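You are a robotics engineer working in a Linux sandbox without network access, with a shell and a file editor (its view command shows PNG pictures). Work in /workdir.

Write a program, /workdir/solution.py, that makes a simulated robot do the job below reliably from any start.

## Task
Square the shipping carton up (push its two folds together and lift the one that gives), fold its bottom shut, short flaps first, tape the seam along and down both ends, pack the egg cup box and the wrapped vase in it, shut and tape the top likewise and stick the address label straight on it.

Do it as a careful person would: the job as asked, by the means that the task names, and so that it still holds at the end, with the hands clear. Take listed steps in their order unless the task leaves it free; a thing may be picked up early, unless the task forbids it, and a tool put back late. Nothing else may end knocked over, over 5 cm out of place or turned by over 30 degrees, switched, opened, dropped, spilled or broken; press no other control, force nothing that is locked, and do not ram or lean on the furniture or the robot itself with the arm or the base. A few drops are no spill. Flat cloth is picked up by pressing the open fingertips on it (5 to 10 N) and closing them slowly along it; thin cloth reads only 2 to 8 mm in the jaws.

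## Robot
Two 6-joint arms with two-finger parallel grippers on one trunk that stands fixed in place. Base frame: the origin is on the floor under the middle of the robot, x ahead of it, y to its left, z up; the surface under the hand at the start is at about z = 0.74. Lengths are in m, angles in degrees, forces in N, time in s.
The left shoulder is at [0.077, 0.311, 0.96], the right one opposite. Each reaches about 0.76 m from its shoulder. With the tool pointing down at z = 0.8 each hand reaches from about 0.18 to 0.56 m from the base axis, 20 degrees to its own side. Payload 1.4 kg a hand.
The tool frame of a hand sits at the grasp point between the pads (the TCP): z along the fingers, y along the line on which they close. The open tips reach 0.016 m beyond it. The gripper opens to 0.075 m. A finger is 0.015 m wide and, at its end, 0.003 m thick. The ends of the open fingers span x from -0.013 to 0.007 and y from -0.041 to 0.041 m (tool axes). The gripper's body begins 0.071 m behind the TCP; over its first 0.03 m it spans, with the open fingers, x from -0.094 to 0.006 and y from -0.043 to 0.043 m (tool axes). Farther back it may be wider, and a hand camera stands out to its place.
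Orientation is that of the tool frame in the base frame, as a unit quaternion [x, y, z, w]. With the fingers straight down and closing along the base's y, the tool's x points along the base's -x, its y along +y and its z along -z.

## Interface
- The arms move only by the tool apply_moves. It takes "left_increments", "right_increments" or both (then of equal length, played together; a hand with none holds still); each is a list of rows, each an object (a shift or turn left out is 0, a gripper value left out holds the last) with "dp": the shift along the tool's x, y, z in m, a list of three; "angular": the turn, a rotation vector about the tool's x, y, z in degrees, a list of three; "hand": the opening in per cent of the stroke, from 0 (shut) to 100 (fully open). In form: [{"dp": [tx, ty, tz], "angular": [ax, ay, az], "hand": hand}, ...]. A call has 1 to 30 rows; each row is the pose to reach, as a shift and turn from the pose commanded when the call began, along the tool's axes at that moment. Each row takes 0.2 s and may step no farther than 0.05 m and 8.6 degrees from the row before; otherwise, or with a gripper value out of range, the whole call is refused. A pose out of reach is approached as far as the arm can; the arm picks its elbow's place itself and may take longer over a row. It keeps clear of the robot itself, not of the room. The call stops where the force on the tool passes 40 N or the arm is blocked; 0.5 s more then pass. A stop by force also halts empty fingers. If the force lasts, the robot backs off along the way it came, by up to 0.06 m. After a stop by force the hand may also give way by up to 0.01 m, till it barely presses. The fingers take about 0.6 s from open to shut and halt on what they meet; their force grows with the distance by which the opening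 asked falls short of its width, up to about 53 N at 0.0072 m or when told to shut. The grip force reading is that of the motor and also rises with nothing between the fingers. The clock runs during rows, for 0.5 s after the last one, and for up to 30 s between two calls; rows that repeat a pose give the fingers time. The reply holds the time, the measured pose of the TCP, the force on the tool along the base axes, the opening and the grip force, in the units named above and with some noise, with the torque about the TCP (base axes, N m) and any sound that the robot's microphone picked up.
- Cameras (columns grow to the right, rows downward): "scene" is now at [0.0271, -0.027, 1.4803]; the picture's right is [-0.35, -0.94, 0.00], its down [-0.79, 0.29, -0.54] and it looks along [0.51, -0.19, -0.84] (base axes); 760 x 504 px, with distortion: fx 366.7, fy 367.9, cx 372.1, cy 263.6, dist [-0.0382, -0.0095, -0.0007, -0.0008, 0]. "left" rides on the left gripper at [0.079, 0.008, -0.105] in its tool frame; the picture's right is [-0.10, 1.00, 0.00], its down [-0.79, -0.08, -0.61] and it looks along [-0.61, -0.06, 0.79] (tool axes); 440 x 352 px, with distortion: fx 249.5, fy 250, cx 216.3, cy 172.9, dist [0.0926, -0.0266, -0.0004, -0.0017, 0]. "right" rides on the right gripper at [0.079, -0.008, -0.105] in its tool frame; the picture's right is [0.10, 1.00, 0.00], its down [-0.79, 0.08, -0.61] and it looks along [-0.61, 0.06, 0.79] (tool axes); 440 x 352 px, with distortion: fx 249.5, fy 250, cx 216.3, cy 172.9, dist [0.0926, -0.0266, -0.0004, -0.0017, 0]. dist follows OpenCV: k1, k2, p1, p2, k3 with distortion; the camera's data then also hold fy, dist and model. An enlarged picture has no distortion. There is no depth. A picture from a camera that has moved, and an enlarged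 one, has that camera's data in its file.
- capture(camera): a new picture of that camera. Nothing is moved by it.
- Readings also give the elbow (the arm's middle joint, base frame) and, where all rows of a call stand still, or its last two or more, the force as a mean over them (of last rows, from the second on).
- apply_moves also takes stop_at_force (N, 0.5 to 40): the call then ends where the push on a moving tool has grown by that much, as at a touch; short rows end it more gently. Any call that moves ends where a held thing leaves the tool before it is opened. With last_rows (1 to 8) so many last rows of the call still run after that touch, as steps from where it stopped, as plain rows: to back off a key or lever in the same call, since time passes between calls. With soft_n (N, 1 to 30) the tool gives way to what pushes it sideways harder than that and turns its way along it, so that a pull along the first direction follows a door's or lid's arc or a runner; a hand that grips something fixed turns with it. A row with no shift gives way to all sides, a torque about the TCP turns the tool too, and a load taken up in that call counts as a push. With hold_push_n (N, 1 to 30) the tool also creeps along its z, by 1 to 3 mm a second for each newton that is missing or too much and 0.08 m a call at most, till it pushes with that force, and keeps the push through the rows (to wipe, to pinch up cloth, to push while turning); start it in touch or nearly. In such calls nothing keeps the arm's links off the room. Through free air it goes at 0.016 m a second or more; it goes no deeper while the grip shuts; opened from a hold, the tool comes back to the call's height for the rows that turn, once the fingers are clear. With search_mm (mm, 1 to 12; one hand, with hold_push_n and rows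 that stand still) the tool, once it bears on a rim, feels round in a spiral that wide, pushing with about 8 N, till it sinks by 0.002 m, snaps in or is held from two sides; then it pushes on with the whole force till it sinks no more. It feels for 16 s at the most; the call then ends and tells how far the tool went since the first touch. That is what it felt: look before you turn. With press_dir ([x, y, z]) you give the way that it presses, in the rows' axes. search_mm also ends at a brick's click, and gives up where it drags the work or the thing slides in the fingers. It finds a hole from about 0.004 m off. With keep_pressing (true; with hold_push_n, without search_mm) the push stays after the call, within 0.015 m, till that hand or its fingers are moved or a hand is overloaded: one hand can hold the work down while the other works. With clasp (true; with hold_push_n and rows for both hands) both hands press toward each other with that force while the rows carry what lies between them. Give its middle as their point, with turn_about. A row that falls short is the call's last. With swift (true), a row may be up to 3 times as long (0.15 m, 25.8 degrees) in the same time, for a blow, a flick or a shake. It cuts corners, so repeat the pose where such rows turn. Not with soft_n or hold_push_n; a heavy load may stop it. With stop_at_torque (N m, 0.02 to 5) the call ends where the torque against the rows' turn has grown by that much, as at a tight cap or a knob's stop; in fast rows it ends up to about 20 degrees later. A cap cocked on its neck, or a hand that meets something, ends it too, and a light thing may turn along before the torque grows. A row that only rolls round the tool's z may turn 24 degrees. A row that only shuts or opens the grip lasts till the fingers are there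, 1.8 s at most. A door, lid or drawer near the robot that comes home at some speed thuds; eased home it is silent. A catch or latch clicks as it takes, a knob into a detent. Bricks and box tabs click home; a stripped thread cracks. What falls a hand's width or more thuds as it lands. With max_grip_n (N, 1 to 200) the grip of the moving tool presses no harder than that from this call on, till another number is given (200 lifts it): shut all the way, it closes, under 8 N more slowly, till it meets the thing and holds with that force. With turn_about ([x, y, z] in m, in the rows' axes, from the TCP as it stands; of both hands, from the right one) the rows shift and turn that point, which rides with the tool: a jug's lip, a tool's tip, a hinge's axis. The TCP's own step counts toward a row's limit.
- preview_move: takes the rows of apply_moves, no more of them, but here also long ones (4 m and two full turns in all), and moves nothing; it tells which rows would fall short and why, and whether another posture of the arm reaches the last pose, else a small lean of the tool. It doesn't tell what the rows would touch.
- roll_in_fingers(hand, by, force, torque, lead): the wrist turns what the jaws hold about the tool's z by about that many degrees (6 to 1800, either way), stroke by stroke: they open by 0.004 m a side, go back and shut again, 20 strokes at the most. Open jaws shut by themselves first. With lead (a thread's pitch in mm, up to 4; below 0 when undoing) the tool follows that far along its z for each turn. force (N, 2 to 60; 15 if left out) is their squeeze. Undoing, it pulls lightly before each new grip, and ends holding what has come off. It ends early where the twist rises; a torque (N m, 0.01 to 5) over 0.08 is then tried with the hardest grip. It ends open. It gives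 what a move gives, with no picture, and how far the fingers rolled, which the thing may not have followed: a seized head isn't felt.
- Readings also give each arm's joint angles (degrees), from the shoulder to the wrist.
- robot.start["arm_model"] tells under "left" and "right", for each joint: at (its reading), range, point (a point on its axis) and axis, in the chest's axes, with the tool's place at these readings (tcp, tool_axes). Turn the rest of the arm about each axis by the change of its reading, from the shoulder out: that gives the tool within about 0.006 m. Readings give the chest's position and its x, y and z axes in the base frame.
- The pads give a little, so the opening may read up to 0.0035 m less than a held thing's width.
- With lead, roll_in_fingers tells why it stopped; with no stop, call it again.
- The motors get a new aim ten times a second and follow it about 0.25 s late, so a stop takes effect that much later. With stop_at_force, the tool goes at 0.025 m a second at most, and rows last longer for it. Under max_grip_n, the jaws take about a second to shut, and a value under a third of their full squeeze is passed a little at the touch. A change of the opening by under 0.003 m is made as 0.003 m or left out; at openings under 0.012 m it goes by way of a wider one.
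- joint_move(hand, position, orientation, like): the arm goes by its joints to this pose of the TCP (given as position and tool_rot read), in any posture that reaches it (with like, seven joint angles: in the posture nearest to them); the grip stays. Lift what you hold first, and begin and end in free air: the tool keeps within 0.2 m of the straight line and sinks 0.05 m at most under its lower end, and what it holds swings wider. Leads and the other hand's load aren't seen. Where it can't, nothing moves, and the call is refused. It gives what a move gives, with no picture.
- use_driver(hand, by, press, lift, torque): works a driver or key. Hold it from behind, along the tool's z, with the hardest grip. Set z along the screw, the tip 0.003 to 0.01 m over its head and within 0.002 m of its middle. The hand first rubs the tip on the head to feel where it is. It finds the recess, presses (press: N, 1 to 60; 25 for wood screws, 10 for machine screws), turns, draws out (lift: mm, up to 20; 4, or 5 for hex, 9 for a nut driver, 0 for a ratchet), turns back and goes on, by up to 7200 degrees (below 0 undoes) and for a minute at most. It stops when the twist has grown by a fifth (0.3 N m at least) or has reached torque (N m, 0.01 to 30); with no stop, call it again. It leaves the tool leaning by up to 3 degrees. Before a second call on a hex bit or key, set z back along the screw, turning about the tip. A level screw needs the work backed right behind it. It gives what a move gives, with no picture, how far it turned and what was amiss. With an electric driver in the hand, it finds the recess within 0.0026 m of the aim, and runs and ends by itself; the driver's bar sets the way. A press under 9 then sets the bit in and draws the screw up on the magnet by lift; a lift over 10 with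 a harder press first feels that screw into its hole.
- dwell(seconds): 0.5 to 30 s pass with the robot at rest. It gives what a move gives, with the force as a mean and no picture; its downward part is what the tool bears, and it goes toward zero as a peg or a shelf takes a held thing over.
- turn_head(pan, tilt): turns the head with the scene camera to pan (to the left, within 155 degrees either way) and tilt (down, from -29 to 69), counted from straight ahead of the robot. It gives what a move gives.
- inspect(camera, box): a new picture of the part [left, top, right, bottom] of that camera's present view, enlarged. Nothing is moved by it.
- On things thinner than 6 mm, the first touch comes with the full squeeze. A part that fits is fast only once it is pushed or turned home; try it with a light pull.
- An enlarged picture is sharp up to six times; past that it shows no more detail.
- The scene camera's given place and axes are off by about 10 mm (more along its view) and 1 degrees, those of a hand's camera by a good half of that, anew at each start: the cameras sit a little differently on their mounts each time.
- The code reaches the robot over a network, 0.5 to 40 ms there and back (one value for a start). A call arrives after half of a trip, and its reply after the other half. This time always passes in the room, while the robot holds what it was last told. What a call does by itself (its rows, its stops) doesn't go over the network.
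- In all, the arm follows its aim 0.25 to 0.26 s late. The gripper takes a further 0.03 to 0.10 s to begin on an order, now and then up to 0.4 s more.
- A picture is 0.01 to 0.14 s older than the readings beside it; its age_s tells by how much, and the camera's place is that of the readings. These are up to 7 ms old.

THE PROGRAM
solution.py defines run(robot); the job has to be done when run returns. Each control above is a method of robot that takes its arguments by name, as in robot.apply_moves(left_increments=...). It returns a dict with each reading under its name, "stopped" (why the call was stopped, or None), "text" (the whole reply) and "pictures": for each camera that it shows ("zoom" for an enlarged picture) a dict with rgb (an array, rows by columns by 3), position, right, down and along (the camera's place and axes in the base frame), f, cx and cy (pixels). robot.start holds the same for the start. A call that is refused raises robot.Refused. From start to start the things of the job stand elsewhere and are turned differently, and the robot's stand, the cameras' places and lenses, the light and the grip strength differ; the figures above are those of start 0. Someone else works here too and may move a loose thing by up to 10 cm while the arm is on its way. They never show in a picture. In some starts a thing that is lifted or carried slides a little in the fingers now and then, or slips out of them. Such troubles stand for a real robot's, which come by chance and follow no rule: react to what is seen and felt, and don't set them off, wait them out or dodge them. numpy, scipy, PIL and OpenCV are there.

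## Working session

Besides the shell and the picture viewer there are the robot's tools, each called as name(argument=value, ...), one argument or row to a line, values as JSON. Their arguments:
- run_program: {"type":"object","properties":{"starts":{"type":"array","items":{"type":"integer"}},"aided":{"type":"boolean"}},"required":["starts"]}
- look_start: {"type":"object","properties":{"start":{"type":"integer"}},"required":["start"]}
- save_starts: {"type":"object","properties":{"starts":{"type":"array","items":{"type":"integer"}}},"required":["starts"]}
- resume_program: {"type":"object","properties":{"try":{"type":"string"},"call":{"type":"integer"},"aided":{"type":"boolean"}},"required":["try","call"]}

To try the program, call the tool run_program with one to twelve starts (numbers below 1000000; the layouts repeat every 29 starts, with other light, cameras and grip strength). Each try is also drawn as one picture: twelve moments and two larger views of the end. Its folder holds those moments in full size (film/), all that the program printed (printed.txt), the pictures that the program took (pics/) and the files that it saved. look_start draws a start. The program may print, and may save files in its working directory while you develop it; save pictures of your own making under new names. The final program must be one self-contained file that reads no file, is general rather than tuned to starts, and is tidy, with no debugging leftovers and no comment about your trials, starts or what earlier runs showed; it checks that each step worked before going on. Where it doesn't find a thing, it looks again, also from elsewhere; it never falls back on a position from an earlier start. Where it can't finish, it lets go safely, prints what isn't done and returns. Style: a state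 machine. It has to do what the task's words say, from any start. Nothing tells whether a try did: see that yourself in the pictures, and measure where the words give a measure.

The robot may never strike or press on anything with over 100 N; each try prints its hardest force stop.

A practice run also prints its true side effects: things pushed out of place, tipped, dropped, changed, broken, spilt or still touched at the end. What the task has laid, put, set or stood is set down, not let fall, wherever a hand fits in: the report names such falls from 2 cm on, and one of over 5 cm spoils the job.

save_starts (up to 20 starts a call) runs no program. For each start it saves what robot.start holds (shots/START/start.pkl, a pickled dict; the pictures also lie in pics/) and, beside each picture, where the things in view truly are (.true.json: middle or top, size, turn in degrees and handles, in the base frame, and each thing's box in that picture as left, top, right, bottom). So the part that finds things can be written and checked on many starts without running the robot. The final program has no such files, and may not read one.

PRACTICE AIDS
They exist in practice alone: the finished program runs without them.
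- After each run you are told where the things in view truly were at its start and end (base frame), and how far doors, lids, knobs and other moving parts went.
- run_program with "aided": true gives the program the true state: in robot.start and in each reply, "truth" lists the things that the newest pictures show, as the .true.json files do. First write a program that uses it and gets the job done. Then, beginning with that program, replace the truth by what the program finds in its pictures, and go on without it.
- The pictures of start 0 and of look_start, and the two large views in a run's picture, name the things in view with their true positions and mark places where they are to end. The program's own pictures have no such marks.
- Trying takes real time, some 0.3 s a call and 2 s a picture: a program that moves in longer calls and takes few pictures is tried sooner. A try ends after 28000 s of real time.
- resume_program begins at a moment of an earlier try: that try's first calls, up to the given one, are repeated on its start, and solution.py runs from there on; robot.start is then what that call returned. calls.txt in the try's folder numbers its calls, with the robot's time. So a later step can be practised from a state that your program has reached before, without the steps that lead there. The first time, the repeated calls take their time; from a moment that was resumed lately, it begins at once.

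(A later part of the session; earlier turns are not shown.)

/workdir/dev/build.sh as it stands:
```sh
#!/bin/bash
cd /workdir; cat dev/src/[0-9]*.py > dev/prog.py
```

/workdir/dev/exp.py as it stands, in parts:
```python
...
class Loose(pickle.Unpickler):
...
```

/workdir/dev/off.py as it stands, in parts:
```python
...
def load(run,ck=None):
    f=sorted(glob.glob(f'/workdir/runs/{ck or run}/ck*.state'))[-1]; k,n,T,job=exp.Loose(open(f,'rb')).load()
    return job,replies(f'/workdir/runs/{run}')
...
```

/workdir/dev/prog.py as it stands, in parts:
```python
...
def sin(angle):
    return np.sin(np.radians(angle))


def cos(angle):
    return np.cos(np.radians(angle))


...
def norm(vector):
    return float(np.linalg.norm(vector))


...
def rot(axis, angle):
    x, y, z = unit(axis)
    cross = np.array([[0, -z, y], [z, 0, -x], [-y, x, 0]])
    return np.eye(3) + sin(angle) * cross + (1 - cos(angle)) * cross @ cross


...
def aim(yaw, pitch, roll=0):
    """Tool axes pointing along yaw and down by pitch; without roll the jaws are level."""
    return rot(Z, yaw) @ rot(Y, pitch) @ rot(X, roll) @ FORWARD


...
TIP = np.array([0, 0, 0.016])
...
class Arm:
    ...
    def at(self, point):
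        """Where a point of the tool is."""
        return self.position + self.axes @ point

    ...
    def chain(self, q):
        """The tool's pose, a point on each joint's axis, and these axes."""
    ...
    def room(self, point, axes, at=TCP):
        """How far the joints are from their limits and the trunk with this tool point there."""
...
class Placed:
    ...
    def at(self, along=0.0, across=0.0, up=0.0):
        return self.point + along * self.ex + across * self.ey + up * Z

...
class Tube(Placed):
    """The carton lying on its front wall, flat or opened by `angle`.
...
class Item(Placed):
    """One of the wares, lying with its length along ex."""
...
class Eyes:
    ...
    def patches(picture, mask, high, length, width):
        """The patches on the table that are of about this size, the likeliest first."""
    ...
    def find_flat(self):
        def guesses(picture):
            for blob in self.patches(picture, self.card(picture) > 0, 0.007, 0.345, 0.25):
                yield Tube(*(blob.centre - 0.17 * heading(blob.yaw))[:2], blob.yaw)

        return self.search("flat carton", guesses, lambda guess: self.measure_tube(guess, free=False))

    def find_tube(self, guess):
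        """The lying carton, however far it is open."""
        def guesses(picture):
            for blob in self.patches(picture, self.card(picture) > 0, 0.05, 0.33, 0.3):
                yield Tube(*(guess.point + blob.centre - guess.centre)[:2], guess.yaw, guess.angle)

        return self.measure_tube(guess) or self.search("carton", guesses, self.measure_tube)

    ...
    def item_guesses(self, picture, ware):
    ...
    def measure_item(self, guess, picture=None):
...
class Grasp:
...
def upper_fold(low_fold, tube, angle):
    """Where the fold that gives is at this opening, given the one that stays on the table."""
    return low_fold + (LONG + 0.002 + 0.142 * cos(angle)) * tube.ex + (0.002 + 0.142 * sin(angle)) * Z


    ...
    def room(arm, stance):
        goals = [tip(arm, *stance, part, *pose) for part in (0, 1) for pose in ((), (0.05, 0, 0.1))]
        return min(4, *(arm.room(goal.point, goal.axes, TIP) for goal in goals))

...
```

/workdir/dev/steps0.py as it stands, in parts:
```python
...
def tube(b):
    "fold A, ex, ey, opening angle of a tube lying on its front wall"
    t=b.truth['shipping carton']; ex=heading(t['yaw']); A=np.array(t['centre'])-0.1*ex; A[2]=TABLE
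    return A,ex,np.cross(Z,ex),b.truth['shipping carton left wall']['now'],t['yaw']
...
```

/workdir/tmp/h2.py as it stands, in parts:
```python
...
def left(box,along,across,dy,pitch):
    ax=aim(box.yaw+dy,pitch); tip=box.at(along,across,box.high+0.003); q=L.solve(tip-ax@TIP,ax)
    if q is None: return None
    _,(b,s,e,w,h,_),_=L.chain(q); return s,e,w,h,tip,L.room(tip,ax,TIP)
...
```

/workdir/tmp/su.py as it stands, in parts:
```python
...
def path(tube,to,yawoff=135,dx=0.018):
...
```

View /workdir/runs/142_start3006/film.png

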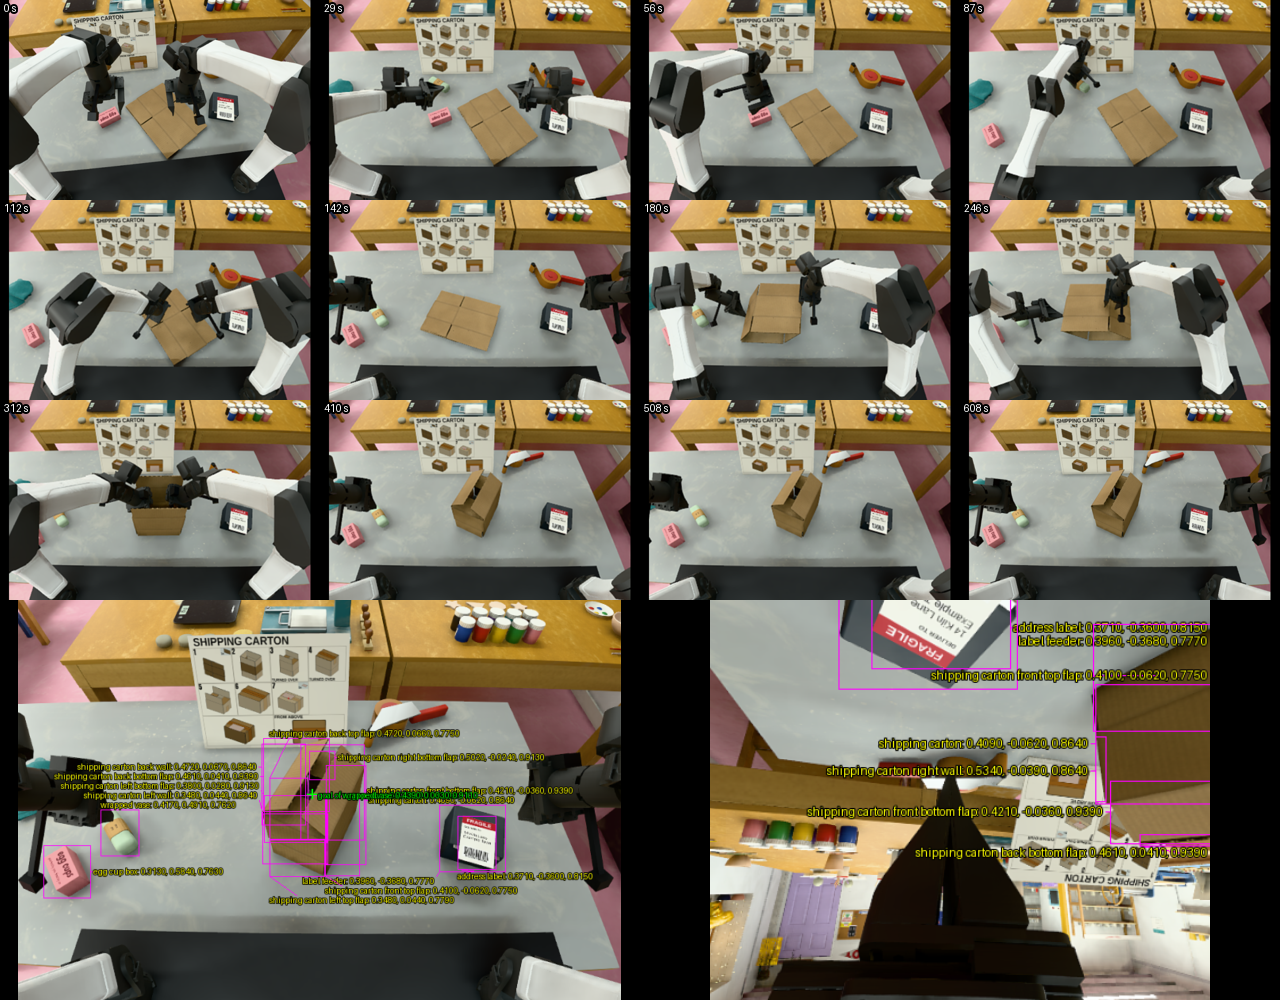

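```bash
cd /workdir; sed -n 55,72p runs/142_start3005/trace.txt | cut -c1-150; sed -n 623,633p runs/142_start3007/trace.txt | cut -c1-170; grep -E 'find_gun|measure_gun|^!!|== TIDY' runs/142_start3007/trace.txt | cut -c1-100 | (head -8; echo ...; tail -50); sed -n 140,215p dev/src/70*.py; grep -h -A1 -E 'find_tube' runs/142_start30*/trace.txt | grep find_tube | cut -c1-70 | head -60
```

```text
== CLEAR 72
73 seek:1372 | l [0.209,0.559,0.995] d[-1,-1,-5] r1 F[-1,-2,-2] w74.8
75 find_item ([0.313, 0.578], 40) 
76 seek:1372 | l [0.208,0.56,0.996] d[-2,0,-4] r1 F[-1,-2,-2] w74.8
78 find_item ([0.626, 0.174], 82) 
79 take_hold:1393 | l [0.296,0.561,0.866] d[-2,-4,-5] r0 F[-1,-2,-1] w74.8
80 take_hold:1394 | l [0.297,0.565,0.89] d[0,0,3] r0 F[-2,-1,0] w74.8
81 item_under  None
82 seek:1372 | l [0.21,0.56,1.011] d[0,0,11] r1 F[1,0,1] w74.8
84 find_item ([0.235, -0.661], 178) 
85 take_hold:1398 | l [0.299,0.567,0.872] d[1,2,1] r0 F[-1,-1,0] w74.8
86 recover:2365 | l [0.298,0.567,0.889] d[0,0,0] r0 F[0,0,-1] w74.8 | r [0.331,-0.359,1.003] d[-1,0,0] r0 F[0,0,-1] w0.0
87 recover:2370 | l [0.298,0.567,0.889] d[0,0,0] r0 F[1,0,0] w74.8
88 recover:2370 | l [0.3,0.57,0.931] d[2,2,-2] r0 F[1,0,0] w74.8
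89 recover:2370 | r [0.313,-0.363,1.044] d[2,-1,2] r1 F[0,1,0] w0.0
90 recover:2370 | l [0.325,0.361,1.004] d[-5,1,4] r1 F[0,0,0] w74.8 | r [0.329,-0.361,0.998] d[-1,-1,-2] r1 F[0,0,1] w0.0
!! the egg cup box is out of reach
== CLEAR 90
== LAY_GUN2 616
617 gun_in_hand  values [0.095, -0.014, -1.483] 
618 lay_gun:2033 | r [0.64,-0.433,0.948] d[0,0,1] r0 F[-1,0,0] w0.0 ~ thud
619 recover:2365 | l [0.329,0.358,1.0] d[0,0,1] r0 F[-1,1,1] w0.0 | r [0.644,-0.431,0.955] d[4,2,8] r2 F[0,0,0] w0.0
620 recover:2370 | l [0.309,0.361,1.038] d[0,-1,0] r1 F[0,0,-1] w0.0
621 recover:2370 | r [0.614,-0.431,0.979] d[2,1,1] r1 F[3,0,1] w0.0
622 recover:2370 | r [0.601,-0.431,1.065] d[2,1,-2] r1 F[1,1,-1] w0.0
623 recover:2370 | l [0.33,0.362,0.999] d[0,2,-1] r1 F[0,0,1] w0.0 | r [0.33,-0.362,1.002] d[0,-2,2] r1 F[1,-1,1] w0.0
!! the move was stopped: stopped in row 25 (right hand): the held thing left the tool; the commanded pose is now the measured one
== LAY_GUN2 625
== TAKE_LABEL2 625
35 measure_gun ([0.805, -0.369], -88) 
35 find_gun ([0.805, -0.369], -88) 
!! the move was stopped: stopped in row 1 (left hand): the force on the tool passed its limit at 40 
260 measure_gun ([0.805, -0.368], -88) 
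260 find_gun ([0.805, -0.368], -88) 
263 measure_gun ([0.816, -0.368], -87) 
271 measure_gun ([0.771, -0.32], -91) 
271 find_gun ([0.771, -0.32], -91) 
...

    def short_of(back, up):
        back = min(back, room + up * (up > 0.03))
        return {arm: Goal(goal.point - back * gun.ey + up * Z, goal.axes, OPEN, at=goal.at)}

    rig.fly({arm: Goal([0.5, -0.38, 0.98], aim(0, 45), OPEN)}, short_of(0.055, 0.09))
    check_gun(eyes, gun)
    rig.move(short_of(0.025, 0.022), speed=0.1)
    rig.settle(arm)
    rig.track(short_of(0.02, 0.008), short_of(0.009, 0.007), tries=2, within=0.003, speed=0.04)
    rig.move(short_of(0, 0.001), speed=0.03)
    rig.move(*[{arm: Goal(goal.point, width=width, push=-3 * Z, at=lower_tip(width))}
               for width in (0.066, 0.057, 0.048, 0.042)], speed=0.02)
    rig.jaws(arm, 0)
    if not 0.016 < arm.width < 0.048:
        leave_handle(rig, gun)
        raise Trouble("the fingers missed the tape gun's handle")
    start = arm.aimed()
    arm.relax()
    arm.carry(3.7, np.array([0.085, -0.018, 0.005]), Goal([0.46, -0.27, 1.15], aim(42, 0)))
    rig.go(arm, start + 0.07 * Z - 0.012 * gun.ey, speed=0.06)
    if arm.width > 0.03:
        rig.go(arm, start + 0.004 * Z - 0.004 * (tilt - 31) * gun.ey, speed=0.04)
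        arm.carry()
        leave_handle(rig, gun)
        raise Trouble("the tape gun's handle does not turn flat in the jaws")
    rig.go(arm, start + 0.15 * Z - 0.055 * gun.ey, speed=0.08)
    rig.rest(arm)


def on_edge(held, place, tilt, angle):
    """The pose of the hand, tilted by `tilt`, when the gun stands by `angle` on the edge of its roll."""
    handle = held.axes.T @ -held.origin + (0, Gun.RADIUS, Gun.MIDDLE)
    return (place.at(0, -Gun.RADIUS) + rot(place.ex, angle) @ rot(Z, place.yaw) @ handle,
            rot(place.ex, tilt) @ rot(Z, place.yaw) @ held.axes.T)


def laying_place(arm, held, wanted, feeder):
    """The place nearest to the wanted one where the gun can be laid clear of the feeder, and the tilt for it."""
    inward, options = -heading(yaw_of(wanted.point - arm.base)), []
    for far, turn in itertools.product(np.arange(-0.03, 0.2, 0.01), range(-45, 46, 5)):
        place = Gun(*(wanted.point + far * inward)[:2], wanted.yaw + turn)
        for tilt in range(31, 47, 3):
            point, axes = on_edge(held, place, tilt, 0)
            if arm.room(point + 0.02 * place.ey, axes) >= 6:
                cramped = max(Gun.TOP * sin(tilt) + 0.015 - feeder.gap(place), 0)
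                cost = abs(far) + abs(turn) / 800 + max(abs(turn) - 10, 0) / 150 + tilt / 2000 + 10 * cramped
                options.append((cost, place, tilt))
                break
    if not options:
        raise Trouble("there is no place to lay the tape gun")
    return min(options, key=lambda option: option[0])[1:]


def lay_gun(rig, held, place, tilt):
    """Stand the gun on the edge of its roll, let it sink onto its side and let go."""
    arm = rig.right

    def tilted(angle, up=0.0, back=0.0, **more):
        point, axes = on_edge(held, place, tilt, angle)
        point[2] = max(point[2], TABLE + Gun.MIDDLE - 0.004)
        return {arm: Goal(point - back * place.ey + up * Z, axes, **more)}

    rig.relax()
    rig.fly({arm: Goal([0.45, -0.3, 1.08], aim(30, 0))}, tilted(tilt, 0.1, 0.03))
    rig.settle(arm)
    rig.move(tilted(tilt, 0.035), speed=0.06)
    rig.settle(arm)
    rig.move(tilted(tilt, 0.012), speed=0.03)
    arm.carry()
    arm.relax()
    rig.move(tilted(tilt, 0.005, push=Z), speed=0.03)
    rig.jaws(arm, 0, force=6)
    rig.move(tilted(tilt / 2, push=0.5 * Z), tilted(0), speed=0.03)
    leave_handle(rig, place)

119 find_tube ([0.42, 0.249], -88) angle 53.0 
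130 find_tube ([0.418, 0.126], -88) angle 38.0 
144 find_tube ([0.417, 0.129], -88) angle 92.0 
145 find_tube ([0.417, 0.128], -88) angle 92.0 
134 find_tube ([0.429, 0.263], -94) angle 2.0 
156 find_tube ([0.428, 0.273], -94) angle 53.0 
168 find_tube ([0.427, 0.131], -89) angle 33.0 
187 find_tube ([0.409, 0.147], -87) angle 17.0 
147 find_tube ([0.421, 0.249], -89) angle 55.0 
158 find_tube ([0.42, 0.124], -90) angle 48.0 
172 find_tube ([0.424, 0.131], -89) angle 91.0 
173 find_tube ([0.424, 0.131], -89) angle 92.0 
112 find_tube ([0.415, 0.247], -86) angle 56.0 
123 find_tube ([0.419, 0.128], -89) angle 36.0 
136 find_tube ([0.432, 0.134], -90) angle 92.0 
137 find_tube ([0.432, 0.134], -90) angle 92.0 
126 find_tube ([0.419, 0.25], -88) angle 54.0 
137 find_tube ([0.42, 0.13], -88) angle 34.0 
151 find_tube ([0.416, 0.111], -85) angle 92.0 
152 find_tube ([0.416, 0.111], -85) angle 92.0 
144 find_tube ([0.424, 0.261], -92) angle 56.0 
155 find_tube ([0.421, 0.126], -90) angle 43.0 
168 find_tube ([0.428, 0.132], -90) angle 92.0 
169 find_tube ([0.428, 0.13], -90) angle 93.0 
166 find_tube ([0.43, 0.248], -91) angle 55.0 
177 find_tube ([0.429, 0.121], -89) angle 45.0 
189 find_tube ([0.432, 0.125], -87) angle 92.0 
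190 find_tube ([0.431, 0.126], -87) angle 92.0 
151 find_tube ([0.434, 0.262], -93) angle 56.0 
162 find_tube ([0.433, 0.121], -90) angle 50.0 
176 find_tube ([0.445, 0.131], -90) angle 92.0 
177 find_tube ([0.445, 0.131], -90) angle 92.0 
161 find_tube ([0.417, 0.257], -87) angle 52.0 
172 find_tube ([0.418, 0.126], -89) angle 45.0 
185 find_tube ([0.423, 0.131], -90) angle 93.0 
186 find_tube ([0.423, 0.132], -90) angle 92.0 
132 find_tube ([0.422, 0.288], -89) angle 53.0 
145 find_tube ([0.425, 0.152], -88) angle 37.0 
159 find_tube ([0.428, 0.158], -88) angle 92.0 
160 find_tube ([0.429, 0.157], -88) angle 92.0 
156 find_tube ([0.418, 0.259], -88) angle 54.0 
167 find_tube ([0.415, 0.121], -88) angle 47.0 
181 find_tube ([0.417, 0.126], -88) angle 92.0 
182 find_tube ([0.417, 0.126], -88) angle 92.0 
```

View /workdir/runs/142_start3007/film.png

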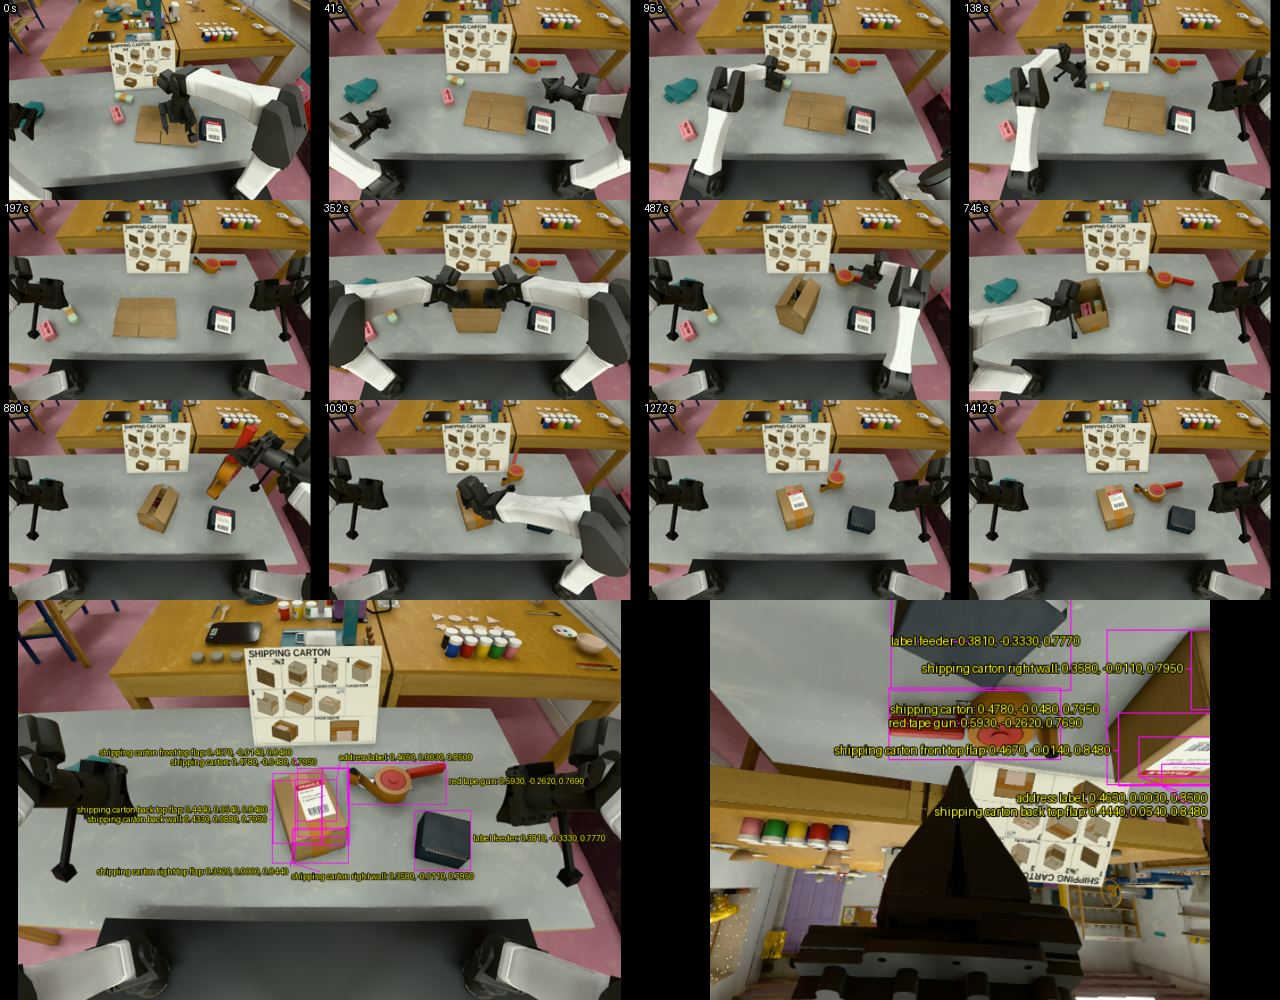

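```bash
cd /workdir; python3 - <<'E'
import sys; sys.path.insert(0,'dev'); from ed import sub
sub('48','''        for blob in self.patches(picture, mask, 0.025, ware.size[0] + 0.01, ware.size[1] + 0.015):
            yield Item(ware, *blob.centre[:2], blob.yaw)
''','''        for blob in self.patches(picture, mask, 0.025, ware.size[0] + 0.01, ware.size[1] + 0.015):
            if norm((blob.centre - self.rig.left.base)[:2]) < 0.85:
                yield Item(ware, *blob.centre[:2], blob.yaw)
''')
sub('48','''        for guess in itertools.chain([guess], self.item_guesses(picture, guess.ware)):
            found = self.measure_item(guess, picture)
            if found:
''','''        for start in itertools.chain([guess], self.item_guesses(picture, guess.ware)):
            found = self.measure_item(start, picture)
            if found and norm(found.point - guess.point) < 0.25:
''')
sub('90','''        self.to_do, self.parked, self.unpacked = list(Step), {}, []
''','''        self.to_do, self.spots, self.parked, self.unpacked = list(Step), {}, {}, []
''')
sub('90','''        return Item(ware, *self.PARKING[[*self.parked, ware].index(ware)])
''','''        if ware not in self.spots:
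            self.spots[ware] = Item(ware, *self.PARKING[len(self.spots)])
        return self.spots[ware]
''')
sub('90','''            self.tube = flat = self.eyes.find_flat()
''','''            self.tube = flat = self.eyes.find_tube(self.tube) if self.tube.angle > 7 else self.eyes.find_flat()
''')
E
grep -E 'find_label|Feeder|left_edge' runs/142_start3001/trace.txt | head -3; ls runs/142_start3001/film | head -20; ls runs/142_start3001/pics | grep png | sed -n 20,60p | tr '\n' ' '; sed -n '700,900p' runs/142_start3007/trace.txt | head -0; awk '/== TIDY2 691/{f=1} f' runs/142_start3007/trace.txt | grep -E '_gun |^!!|^==' | cut -c1-70 | head -70
```

```text
37 find_label ([0.43, -0.287], 31) 
00_0s.png
01_25s.png
02_51s.png
03_78s.png
04_97s.png
05_121s.png
06_146s.png
07_187s.png
08_220s.png
09_276s.png
10_325s.png
11_388s.png
039_zoom.png 040_zoom.png 041_zoom.png 042_zoom.png 043_zoom.png 044_zoom.png 046_zoom.png 047_zoom.png 049_zoom.png 050_zoom.png 053_zoom.png 067_zoom.png 069_zoom.png 070_zoom.png 073_zoom.png 087_zoom.png 090_zoom.png 091_zoom.png 107_zoom.png 108_zoom.png 119_zoom.png 120_zoom.png 131_zoom.png 132_zoom.png 143_zoom.png 144_zoom.png 157_zoom.png 158_zoom.png 159_zoom.png 182_zoom.png 196_zoom.png 217_zoom.png 218_zoom.png 219_zoom.png 221_zoom.png 222_zoom.png 224_zoom.png 225_zoom.png 227_zoom.png 234_zoom.png 235_zoom.png == TIDY2 691
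694 measure_gun ([0.742, -0.249], -17) 
694 find_gun ([0.742, -0.249], -17) 
697 measure_gun ([0.748, -0.245], -16) 
== TIDY2 704
707 measure_gun ([0.74, -0.249], -17) 
707 find_gun ([0.74, -0.249], -17) 
710 measure_gun ([0.747, -0.246], -17) 
== TIDY2 716
719 measure_gun ([0.736, -0.248], -17) 
719 find_gun ([0.736, -0.248], -17) 
722 measure_gun ([0.744, -0.245], -17) 
== TIDY2 730
733 measure_gun ([0.732, -0.248], -18) 
733 find_gun ([0.732, -0.248], -18) 
736 measure_gun ([0.739, -0.245], -18) 
== TIDY2 744
747 measure_gun ([0.73, -0.248], -18) 
747 find_gun ([0.73, -0.248], -18) 
750 measure_gun ([0.736, -0.245], -18) 
== TIDY2 758
761 measure_gun ([0.727, -0.248], -18) 
761 find_gun ([0.727, -0.248], -18) 
764 measure_gun ([0.733, -0.244], -18) 
== TIDY2 771
774 measure_gun ([0.723, -0.247], -19) 
774 find_gun ([0.723, -0.247], -19) 
777 measure_gun ([0.729, -0.244], -18) 
== TIDY2 785
788 measure_gun ([0.715, -0.247], -19) 
788 find_gun ([0.715, -0.247], -19) 
791 measure_gun ([0.721, -0.243], -19) 
== TIDY2 798
801 measure_gun ([0.705, -0.246], -20) 
801 find_gun ([0.705, -0.246], -20) 
804 measure_gun ([0.711, -0.242], -20) 
== TIDY2 810
813 measure_gun ([0.677, -0.243], -24) 
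813 find_gun ([0.677, -0.243], -24) 
816 measure_gun ([0.683, -0.24], -24) 
== TIDY2 822
825 measure_gun ([0.646, -0.241], -27) 
825 find_gun ([0.646, -0.241], -27) 
828 measure_gun ([0.651, -0.238], -27) 
== TIDY2 836
839 measure_gun ([0.617, -0.239], -30) 
839 find_gun ([0.617, -0.239], -30) 
842 measure_gun ([0.621, -0.236], -29) 
== TIDY2 849
852 measure_gun ([0.595, -0.239], -52) 
852 find_gun ([0.595, -0.239], -52) 
855 measure_gun ([0.601, -0.234], -53) 
== TIDY2 862
865 measure_gun ([0.575, -0.228], -76) 
865 find_gun ([0.575, -0.228], -76) 
868 measure_gun  None
!! the tape gun is no longer there
== TIDY2 874
877 measure_gun ([0.575, -0.228], -76) 
877 find_gun ([0.575, -0.228], -76) 
880 measure_gun  None
!! the tape gun is no longer there
== TIDY2 886
889 measure_gun ([0.575, -0.228], -76) 
889 find_gun ([0.575, -0.228], -76) 
892 measure_gun  None
!! the tape gun is no longer there
```

View /workdir/runs/142_start3001/film.png

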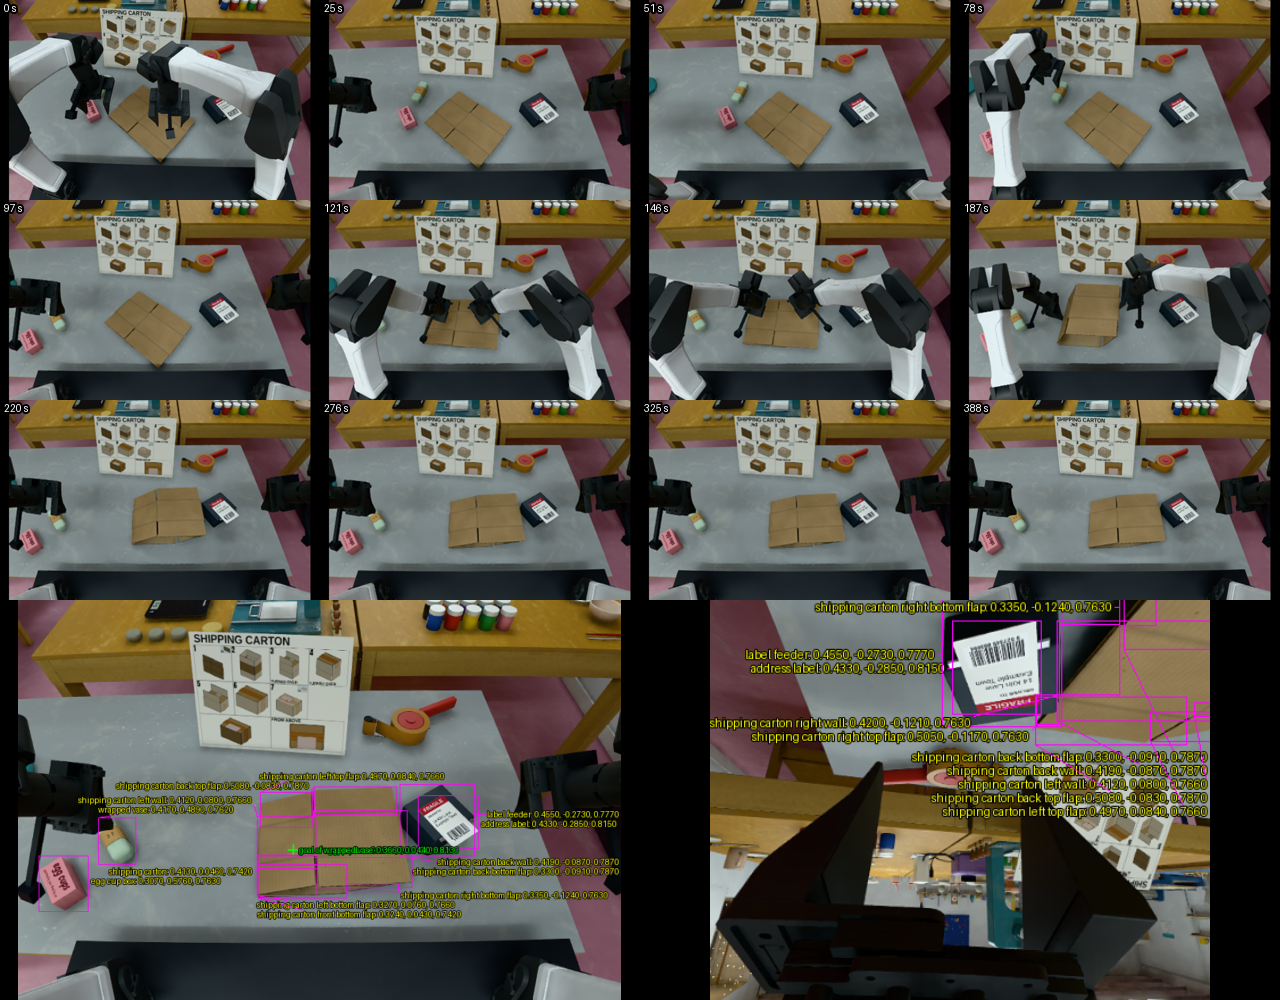

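```bash
cd /workdir; python3 - <<'E'
import sys; sys.path.insert(0,'dev'); from ed import sub
sub('55','''        """The open fingers astride the upper fold; they part as it widens."""
''','''        """The open fingers astride the upper fold; they part as it widens.

        While the fold is low they point down more steeply, so that the hand clears the feeder.
        """
        lean = max(angle / 2, 87 - 1.55 * angle)
''')
sub('55','''                    rot(tube.ey, 90 - angle / 2) @ aim(tube.yaw + 90, 78), 0.05 * sin(angle / 2), push, TIP)
''','''                    rot(tube.ey, 90 - lean) @ aim(tube.yaw + 90, 78),
                    0.05 * sin(angle / 2) + 0.02 * sin(lean - angle / 2), push, TIP)
''')
E
sh dev/build.sh; python3 dev/unused.py; cp dev/prog.py tmp/prog_143.py; diff <(cat tmp/prog_142.py dev/tracer.py) solution.py | head -5; cat dev/prog.py dev/tracer.py > solution.py; python3 -c "
import solution; print('ok')"; python3 - <<'E'
import sys,glob,pickle; sys.path.insert(0,'dev')
import off
from off import *
f=sorted(glob.glob('/workdir/runs/139*/ck*.state'))[0]
k,n,T,job=exp.Loose(open(f,'rb')).load()
arm=job.rig.right
print(arm.base, job.rig.left.base)
for ang in (25,33,38,45):
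  t=Tube(0.425,0.13,-90,ang); low=t.at(-0.012)
  for off_ in (0,0.07):
    out=[]
    for lean in (ang/2,max(ang/2,87-1.55*ang)):
        inward=-cos(ang/2)*t.ex-sin(ang/2)*Z
        p=upper_fold(low,t,ang)+(0.025*cos(ang/2)-off_)*inward; ax=rot(t.ey,90-lean)@aim(t.yaw+90,78)
        out.append((round(float(arm.room(p,ax,TIP)),1), round(float(min((p+ax@np.array([x,y,-0.087]))[2] for x in(-.094,.006) for y in(-.043,.043))),3)))
    print(ang,off_,out)
E
```

```text
def run
local shape part
local shape part
long lines []
ok
[ 0.046 -0.302  0.964] [0.067 0.295 0.965]
25 0 [(11.5, 0.773), (48.0, 0.831)]
25 0.07 [(11.1, 0.788), (45.7, 0.846)]
33 0 [(15.9, 0.795), (35.4, 0.827)]
33 0.07 [(14.4, 0.815), (33.3, 0.847)]
38 0 [(18.7, 0.808), (27.8, 0.823)]
38 0.07 [(16.7, 0.831), (25.6, 0.846)]
45 0 [(22.8, 0.826), (22.8, 0.826)]
45 0.07 [(20.2, 0.853), (20.2, 0.853)]
```

run_program(
  starts=[3012,3013,3014,3015,3016,3017,3018,3019,3020,3021,3022,3023],
)

```text
start 3012: the program ran to its end; ended at 1002 s after 691 calls; force stops 0; side effects: none; picture: runs/143_start3012/film.png
truly, at the start (base frame, m): shipping carton middle [0.489, 0.036, 0.742], turned -106.0 degrees; egg cup box middle [0.483, 0.247, 0.763], turned -19.0 degrees; shipping carton inside top [0.444, 0.049, 0.813], turned -106.0 degrees; wrapped vase middle [0.594, 0.328, 0.762], turned 103.0 degrees; address label middle [0.407, -0.326, 0.815], turned -103.0 degrees; shipping carton back bottom flap middle [0.365, -0.074, 0.751], turned to 0.0 degrees (shut 90.0, open 0.0); shipping carton front bottom flap middle [0.404, 0.06, 0.742], turned to 0.0 degrees (shut 90.0, open 0.0); shipping carton back wall middle [0.451, -0.099, 0.751], turned to 178.0 degrees (shut 90.0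, open 0.0); shipping carton left bottom flap middle [0.416, 0.088, 0.748], turned to 0.0 degrees (shut 90.0, open 0.0); shipping carton left wall middle [0.497, 0.065, 0.748], turned to 2.0 degrees (shut 90.0, open 0.0); shipping carton back top flap middle [0.536, -0.123, 0.751], turned to 0.0 degrees (shut 90.0, open 0.0); label feeder middle [0.432, -0.332, 0.777], turned -103.0 degrees; shipping carton front top flap middle [0.575, 0.011, 0.742], turned to 0.0 degrees (shut 90.0, open 0.0); shipping carton left top flap middle [0.579, 0.041, 0.748], turned to 0.0 degrees (shut 90.0, open 0.0)
truly, at the end (base frame, m): shipping carton middle [0.475, -0.043, 0.795], turned -161.0 degrees; egg cup box middle [0.446, 0.053, 0.77], turned 21.0 degrees; address label middle [0.461, 0.011, 0.85], turned -71.0 degrees; label feeder middle [0.432, -0.332, 0.777], turned -103.0 degrees; shipping carton back wall middle [0.428, 0.092, 0.795], turned to 90.4 degrees (shut 90.0, open 0.0); shipping carton back top flap middle [0.439, 0.058, 0.848], turned to 90.1 degrees (shut 90.0, open 0.0); shipping carton right top flap middle [0.389, 0.003, 0.844], turned to 89.9 degrees (shut 90.0, open 0.0); shipping carton left top flap middle [0.514, 0.046, 0.844], turned to 89.9 degrees (shut 90.0, open 0.0); shipping carton front top flap middle [0.464, -0.01, 0.848], turned to 90.2 degrees (shut 90.0, open 0.0); shipping carton right wall middle [0.355, -0.009, 0.795], turned to 89.6 degrees (shut 90.0, open 0.0); shipping carton left wall middle [0.548, 0.058, 0.795], turned to 89.6 degrees (shut 90.0, open 0.0); red tape gun middle [0.695, -0.376, 0.769], turned 71.0 degrees
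truly, parts that move: shipping carton back bottom flap turns from 90 (shut) to 0 (open) degrees: 0 at the start, -15.2 to 90.4 on the way, 90 at the end; shipping carton front bottom flap turns from 90 (shut) to 0 (open) degrees: 0 at the start, -0.4 to 90.4 on the way, 90 at the end; shipping carton back wall turns from 90 (shut) to 0 (open) degrees: 178 at the start, 45 to 178 on the way, 90.4 at the end; shipping carton left bottom flap turns from 90 (shut) to 0 (open) degrees: 0 at the start, 0 to 150.2 on the way, 89.7 at the end; shipping carton left wall turns from 90 (shut) to 0 (open) degrees: 2 at the start, 2 to 135.1 on the way, 89.6 at the end; shipping carton back top flap turns from 90 (shut) to 0 (open) degrees: 0 at the start, -0.8 to 90.3 on the way, 90.1 at the end; shipping carton front top flap turns from 90 (shut) to 0 (open) degrees: 0 at the start, -1.3 to 90.3 on the way, 90.2 at the end; shipping carton left top flap turns from 90 (shut) to 0 (open) degrees: 0 at the start, -1.1 to 134.9 on the way, 89.9 at the end
Trouble while trying to move the wares out of the way: the move was stopped: stopped in row 6 (left hand): the held thing left the tool; the commanded pose is now the measured one.
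Trouble while trying to stand the carton up: the right arm is in the robot's own way.
Trouble while trying to pick up a ware: the move was stopped: stopped in row 6 (left hand): the held thing left the tool; the commanded pose is now the measured one.
The job is done.

start 3013: the program ran to its end; ended at 1076 s after 702 calls; force stops 0; side effects: none; picture: runs/143_start3013/film.png
truly, at the start (base frame, m): shipping carton middle [0.5, 0.148, 0.742], turned -67.0 degrees; egg cup box middle [0.506, 0.341, 0.763], turned 75.0 degrees; shipping carton inside top [0.457, 0.13, 0.813], turned -67.0 degrees; wrapped vase middle [0.688, 0.342, 0.762], turned -55.0 degrees; address label middle [0.489, -0.226, 0.815], turned -92.0 degrees; shipping carton back bottom flap middle [0.473, -0.016, 0.751], turned to 0.0 degrees (shut 90.0, open 0.0); shipping carton right bottom flap middle [0.488, -0.042, 0.744], turned to -0.0 degrees (shut 90.0, open 0.0); shipping carton front bottom flap middle [0.419, 0.113, 0.742], turned to 0.0 degrees (shut 90.0, open 0.0); shipping carton left bottom flap middle [0.41, 0.143, 0.748], turned to 0.0 degrees (shut 90.0, open 0.0); label feeder middle [0.515, -0.227, 0.777], turned -92.0 degrees; shipping carton back wall middle [0.555, 0.019, 0.751], turned to 178.0 degrees (shut 90.0, open 0.0); shipping carton left wall middle [0.489, 0.176, 0.748], turned to 2.0 degrees (shut 90.0, open 0.0); shipping carton back top flap middle [0.637, 0.054, 0.751], turned to 0.0 degrees (shut 90.0, open 0.0)
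truly, at the end (base frame, m): shipping carton middle [0.481, -0.05, 0.795], turned -160.0 degrees; egg cup box middle [0.453, 0.046, 0.77], turned 21.0 degrees; address label middle [0.463, 0.002, 0.85], turned -70.0 degrees; label feeder middle [0.515, -0.227, 0.777], turned -92.0 degrees; shipping carton back wall middle [0.432, 0.085, 0.795], turned to 90.3 degrees (shut 90.0, open 0.0); shipping carton back top flap middle [0.444, 0.051, 0.848], turned to 90.1 degrees (shut 90.0, open 0.0); shipping carton right top flap middle [0.394, -0.005, 0.844], turned to 89.9 degrees (shut 90.0, open 0.0); shipping carton right wall middle [0.361, -0.017, 0.795], turned to 89.7 degrees (shut 90.0, open 0.0); shipping carton front top flap middle [0.469, -0.017, 0.848], turned to 90.2 degrees (shut 90.0, open 0.0); shipping carton left top flap middle [0.519, 0.04, 0.844], turned to 89.9 degrees (shut 90.0, open 0.0); shipping carton left wall middle [0.552, 0.052, 0.795], turned to 89.7 degrees (shut 90.0, open 0.0)
truly, parts that move: shipping carton back bottom flap turns from 90 (shut) to 0 (open) degrees: 0 at the start, -15.4 to 90.4 on the way, 90 at the end; shipping carton right bottom flap turns from 90 (shut) to 0 (open) degrees: -0 at the start, -0 to 150.2 on the way, 89.7 at the end; shipping carton front bottom flap turns from 90 (shut) to 0 (open) degrees: 0 at the start, -1.9 to 90.4 on the way, 90 at the end; shipping carton left bottom flap turns from 90 (shut) to 0 (open) degrees: 0 at the start, 0 to 150.4 on the way, 89.7 at the end; shipping carton back wall turns from 90 (shut) to 0 (open) degrees: 178 at the start, 45 to 178 on the way, 90.3 at the end; shipping carton left wall turns from 90 (shut) to 0 (open) degrees: 2 at the start, 2 to 135.1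 on the way, 89.7 at the end; shipping carton back top flap turns from 90 (shut) to 0 (open) degrees: 0 at the start, -1 to 90.3 on the way, 90.1 at the end; shipping carton left top flap turns from 90 (shut) to 0 (open) degrees: 0 at the start, -1 to 134.8 on the way, 89.9 at the end
The job is done.

start 3014: the program ran to its end; ended at 985 s after 646 calls; force stops 0; side effects: none; picture: runs/143_start3014/film.png
truly, at the start (base frame, m): shipping carton middle [0.437, 0.092, 0.742], turned -99.0 degrees; egg cup box middle [0.449, 0.286, 0.763], turned 144.0 degrees; shipping carton inside top [0.39, 0.099, 0.813], turned -99.0 degrees; wrapped vase middle [0.601, 0.306, 0.762], turned -64.0 degrees; address label middle [0.386, -0.264, 0.815], turned -86.0 degrees; shipping carton back bottom flap middle [0.328, -0.033, 0.751], turned to 0.0 degrees (shut 90.0, open 0.0); shipping carton back wall middle [0.416, -0.046, 0.751], turned to 178.0 degrees (shut 90.0, open 0.0); shipping carton left bottom flap middle [0.358, 0.135, 0.748], turned to 0.0 degrees (shut 90.0, open 0.0); shipping carton front bottom flap middle [0.349, 0.106, 0.742], turned to 0.0 degrees (shut 90.0, open 0.0); shipping carton left wall middle [0.441, 0.122, 0.748], turned to 2.0 degrees (shut 90.0, open 0.0); shipping carton back top flap middle [0.503, -0.06, 0.751], turned to 0.0 degrees (shut 90.0, open 0.0); label feeder middle [0.412, -0.262, 0.777], turned -86.0 degrees; shipping carton left top flap middle [0.525, 0.109, 0.748], turned to 0.0 degrees (shut 90.0, open 0.0); shipping carton front top flap middle [0.525, 0.078, 0.742], turned to 0.0 degrees (shut 90.0, open 0.0)
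truly, at the end (base frame, m): shipping carton middle [0.481, -0.048, 0.795], turned -160.0 degrees; egg cup box middle [0.449, 0.048, 0.77], turned -159.0 degrees; shipping carton inside top [0.457, 0.02, 0.748], turned -160.0 degrees; wrapped vase middle [0.468, -0.02, 0.769], turned 18.0 degrees; address label middle [0.464, 0.004, 0.85], turned -71.0 degrees; label feeder middle [0.412, -0.262, 0.777], turned -86.0 degrees; shipping carton back wall middle [0.432, 0.087, 0.795], turned to 90.4 degrees (shut 90.0, open 0.0); shipping carton back top flap middle [0.444, 0.054, 0.848], turned to 90.2 degrees (shut 90.0, open 0.0); shipping carton right top flap middle [0.394, -0.002, 0.844], turned to 89.9 degrees (shut 90.0, open 0.0); shipping carton left top flap middle [0.519, 0.042, 0.844], turned to 89.9 degrees (shut 90.0, open 0.0); shipping carton front top flap middle [0.469, -0.014, 0.848], turned to 90.3 degrees (shut 90.0, open 0.0); shipping carton right wall middle [0.36, -0.014, 0.795], turned to 89.6 degrees (shut 90.0, open 0.0); shipping carton back bottom flap middle [0.444, 0.054, 0.742], turned to 90.0 degrees (shut 90.0, open 0.0); shipping carton left wall middle [0.552, 0.054, 0.795], turned to 89.6 degrees (shut 90.0, open 0.0); shipping carton left bottom flap middle [0.519, 0.042, 0.745], turned to 89.7 degrees (shut 90.0, open 0.0)
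truly, parts that move: shipping carton back bottom flap turns from 90 (shut) to 0 (open) degrees: 0 at the start, -15.3 to 90.4 on the way, 90 at the end; shipping carton back wall turns from 90 (shut) to 0 (open) degrees: 178 at the start, 45 to 178 on the way, 90.4 at the end; shipping carton left bottom flap turns from 90 (shut) to 0 (open) degrees: 0 at the start, 0 to 149 on the way, 89.7 at the end; shipping carton front bottom flap turns from 90 (shut) to 0 (open) degrees: 0 at the start, -0.7 to 90.4 on the way, 90 at the end; shipping carton left wall turns from 90 (shut) to 0 (open) degrees: 2 at the start, 2 to 135.1 on the way, 89.6 at the end; shipping carton back top flap turns from 90 (shut) to 0 (open) degrees: 0 at the start, -1.2 to 90.3 on the way, 90.2 at the end; shipping carton left top flap turns from 90 (shut) to 0 (open) degrees: 0 at the start, -0.8 to 135 on the way, 89.9 at the end; shipping carton front top flap turns from 90 (shut) to 0 (open) degrees: 0 at the start, -0.7 to 90.3 on the way, 90.3 at the end
Trouble while trying to move the wares out of the way: the egg cup box is not in the hand.
The job is done.

start 3015: the program ran to its end; ended at 2562 s after 1702 calls; force stops 0; side effects: none; picture: runs/143_start3015/film.png
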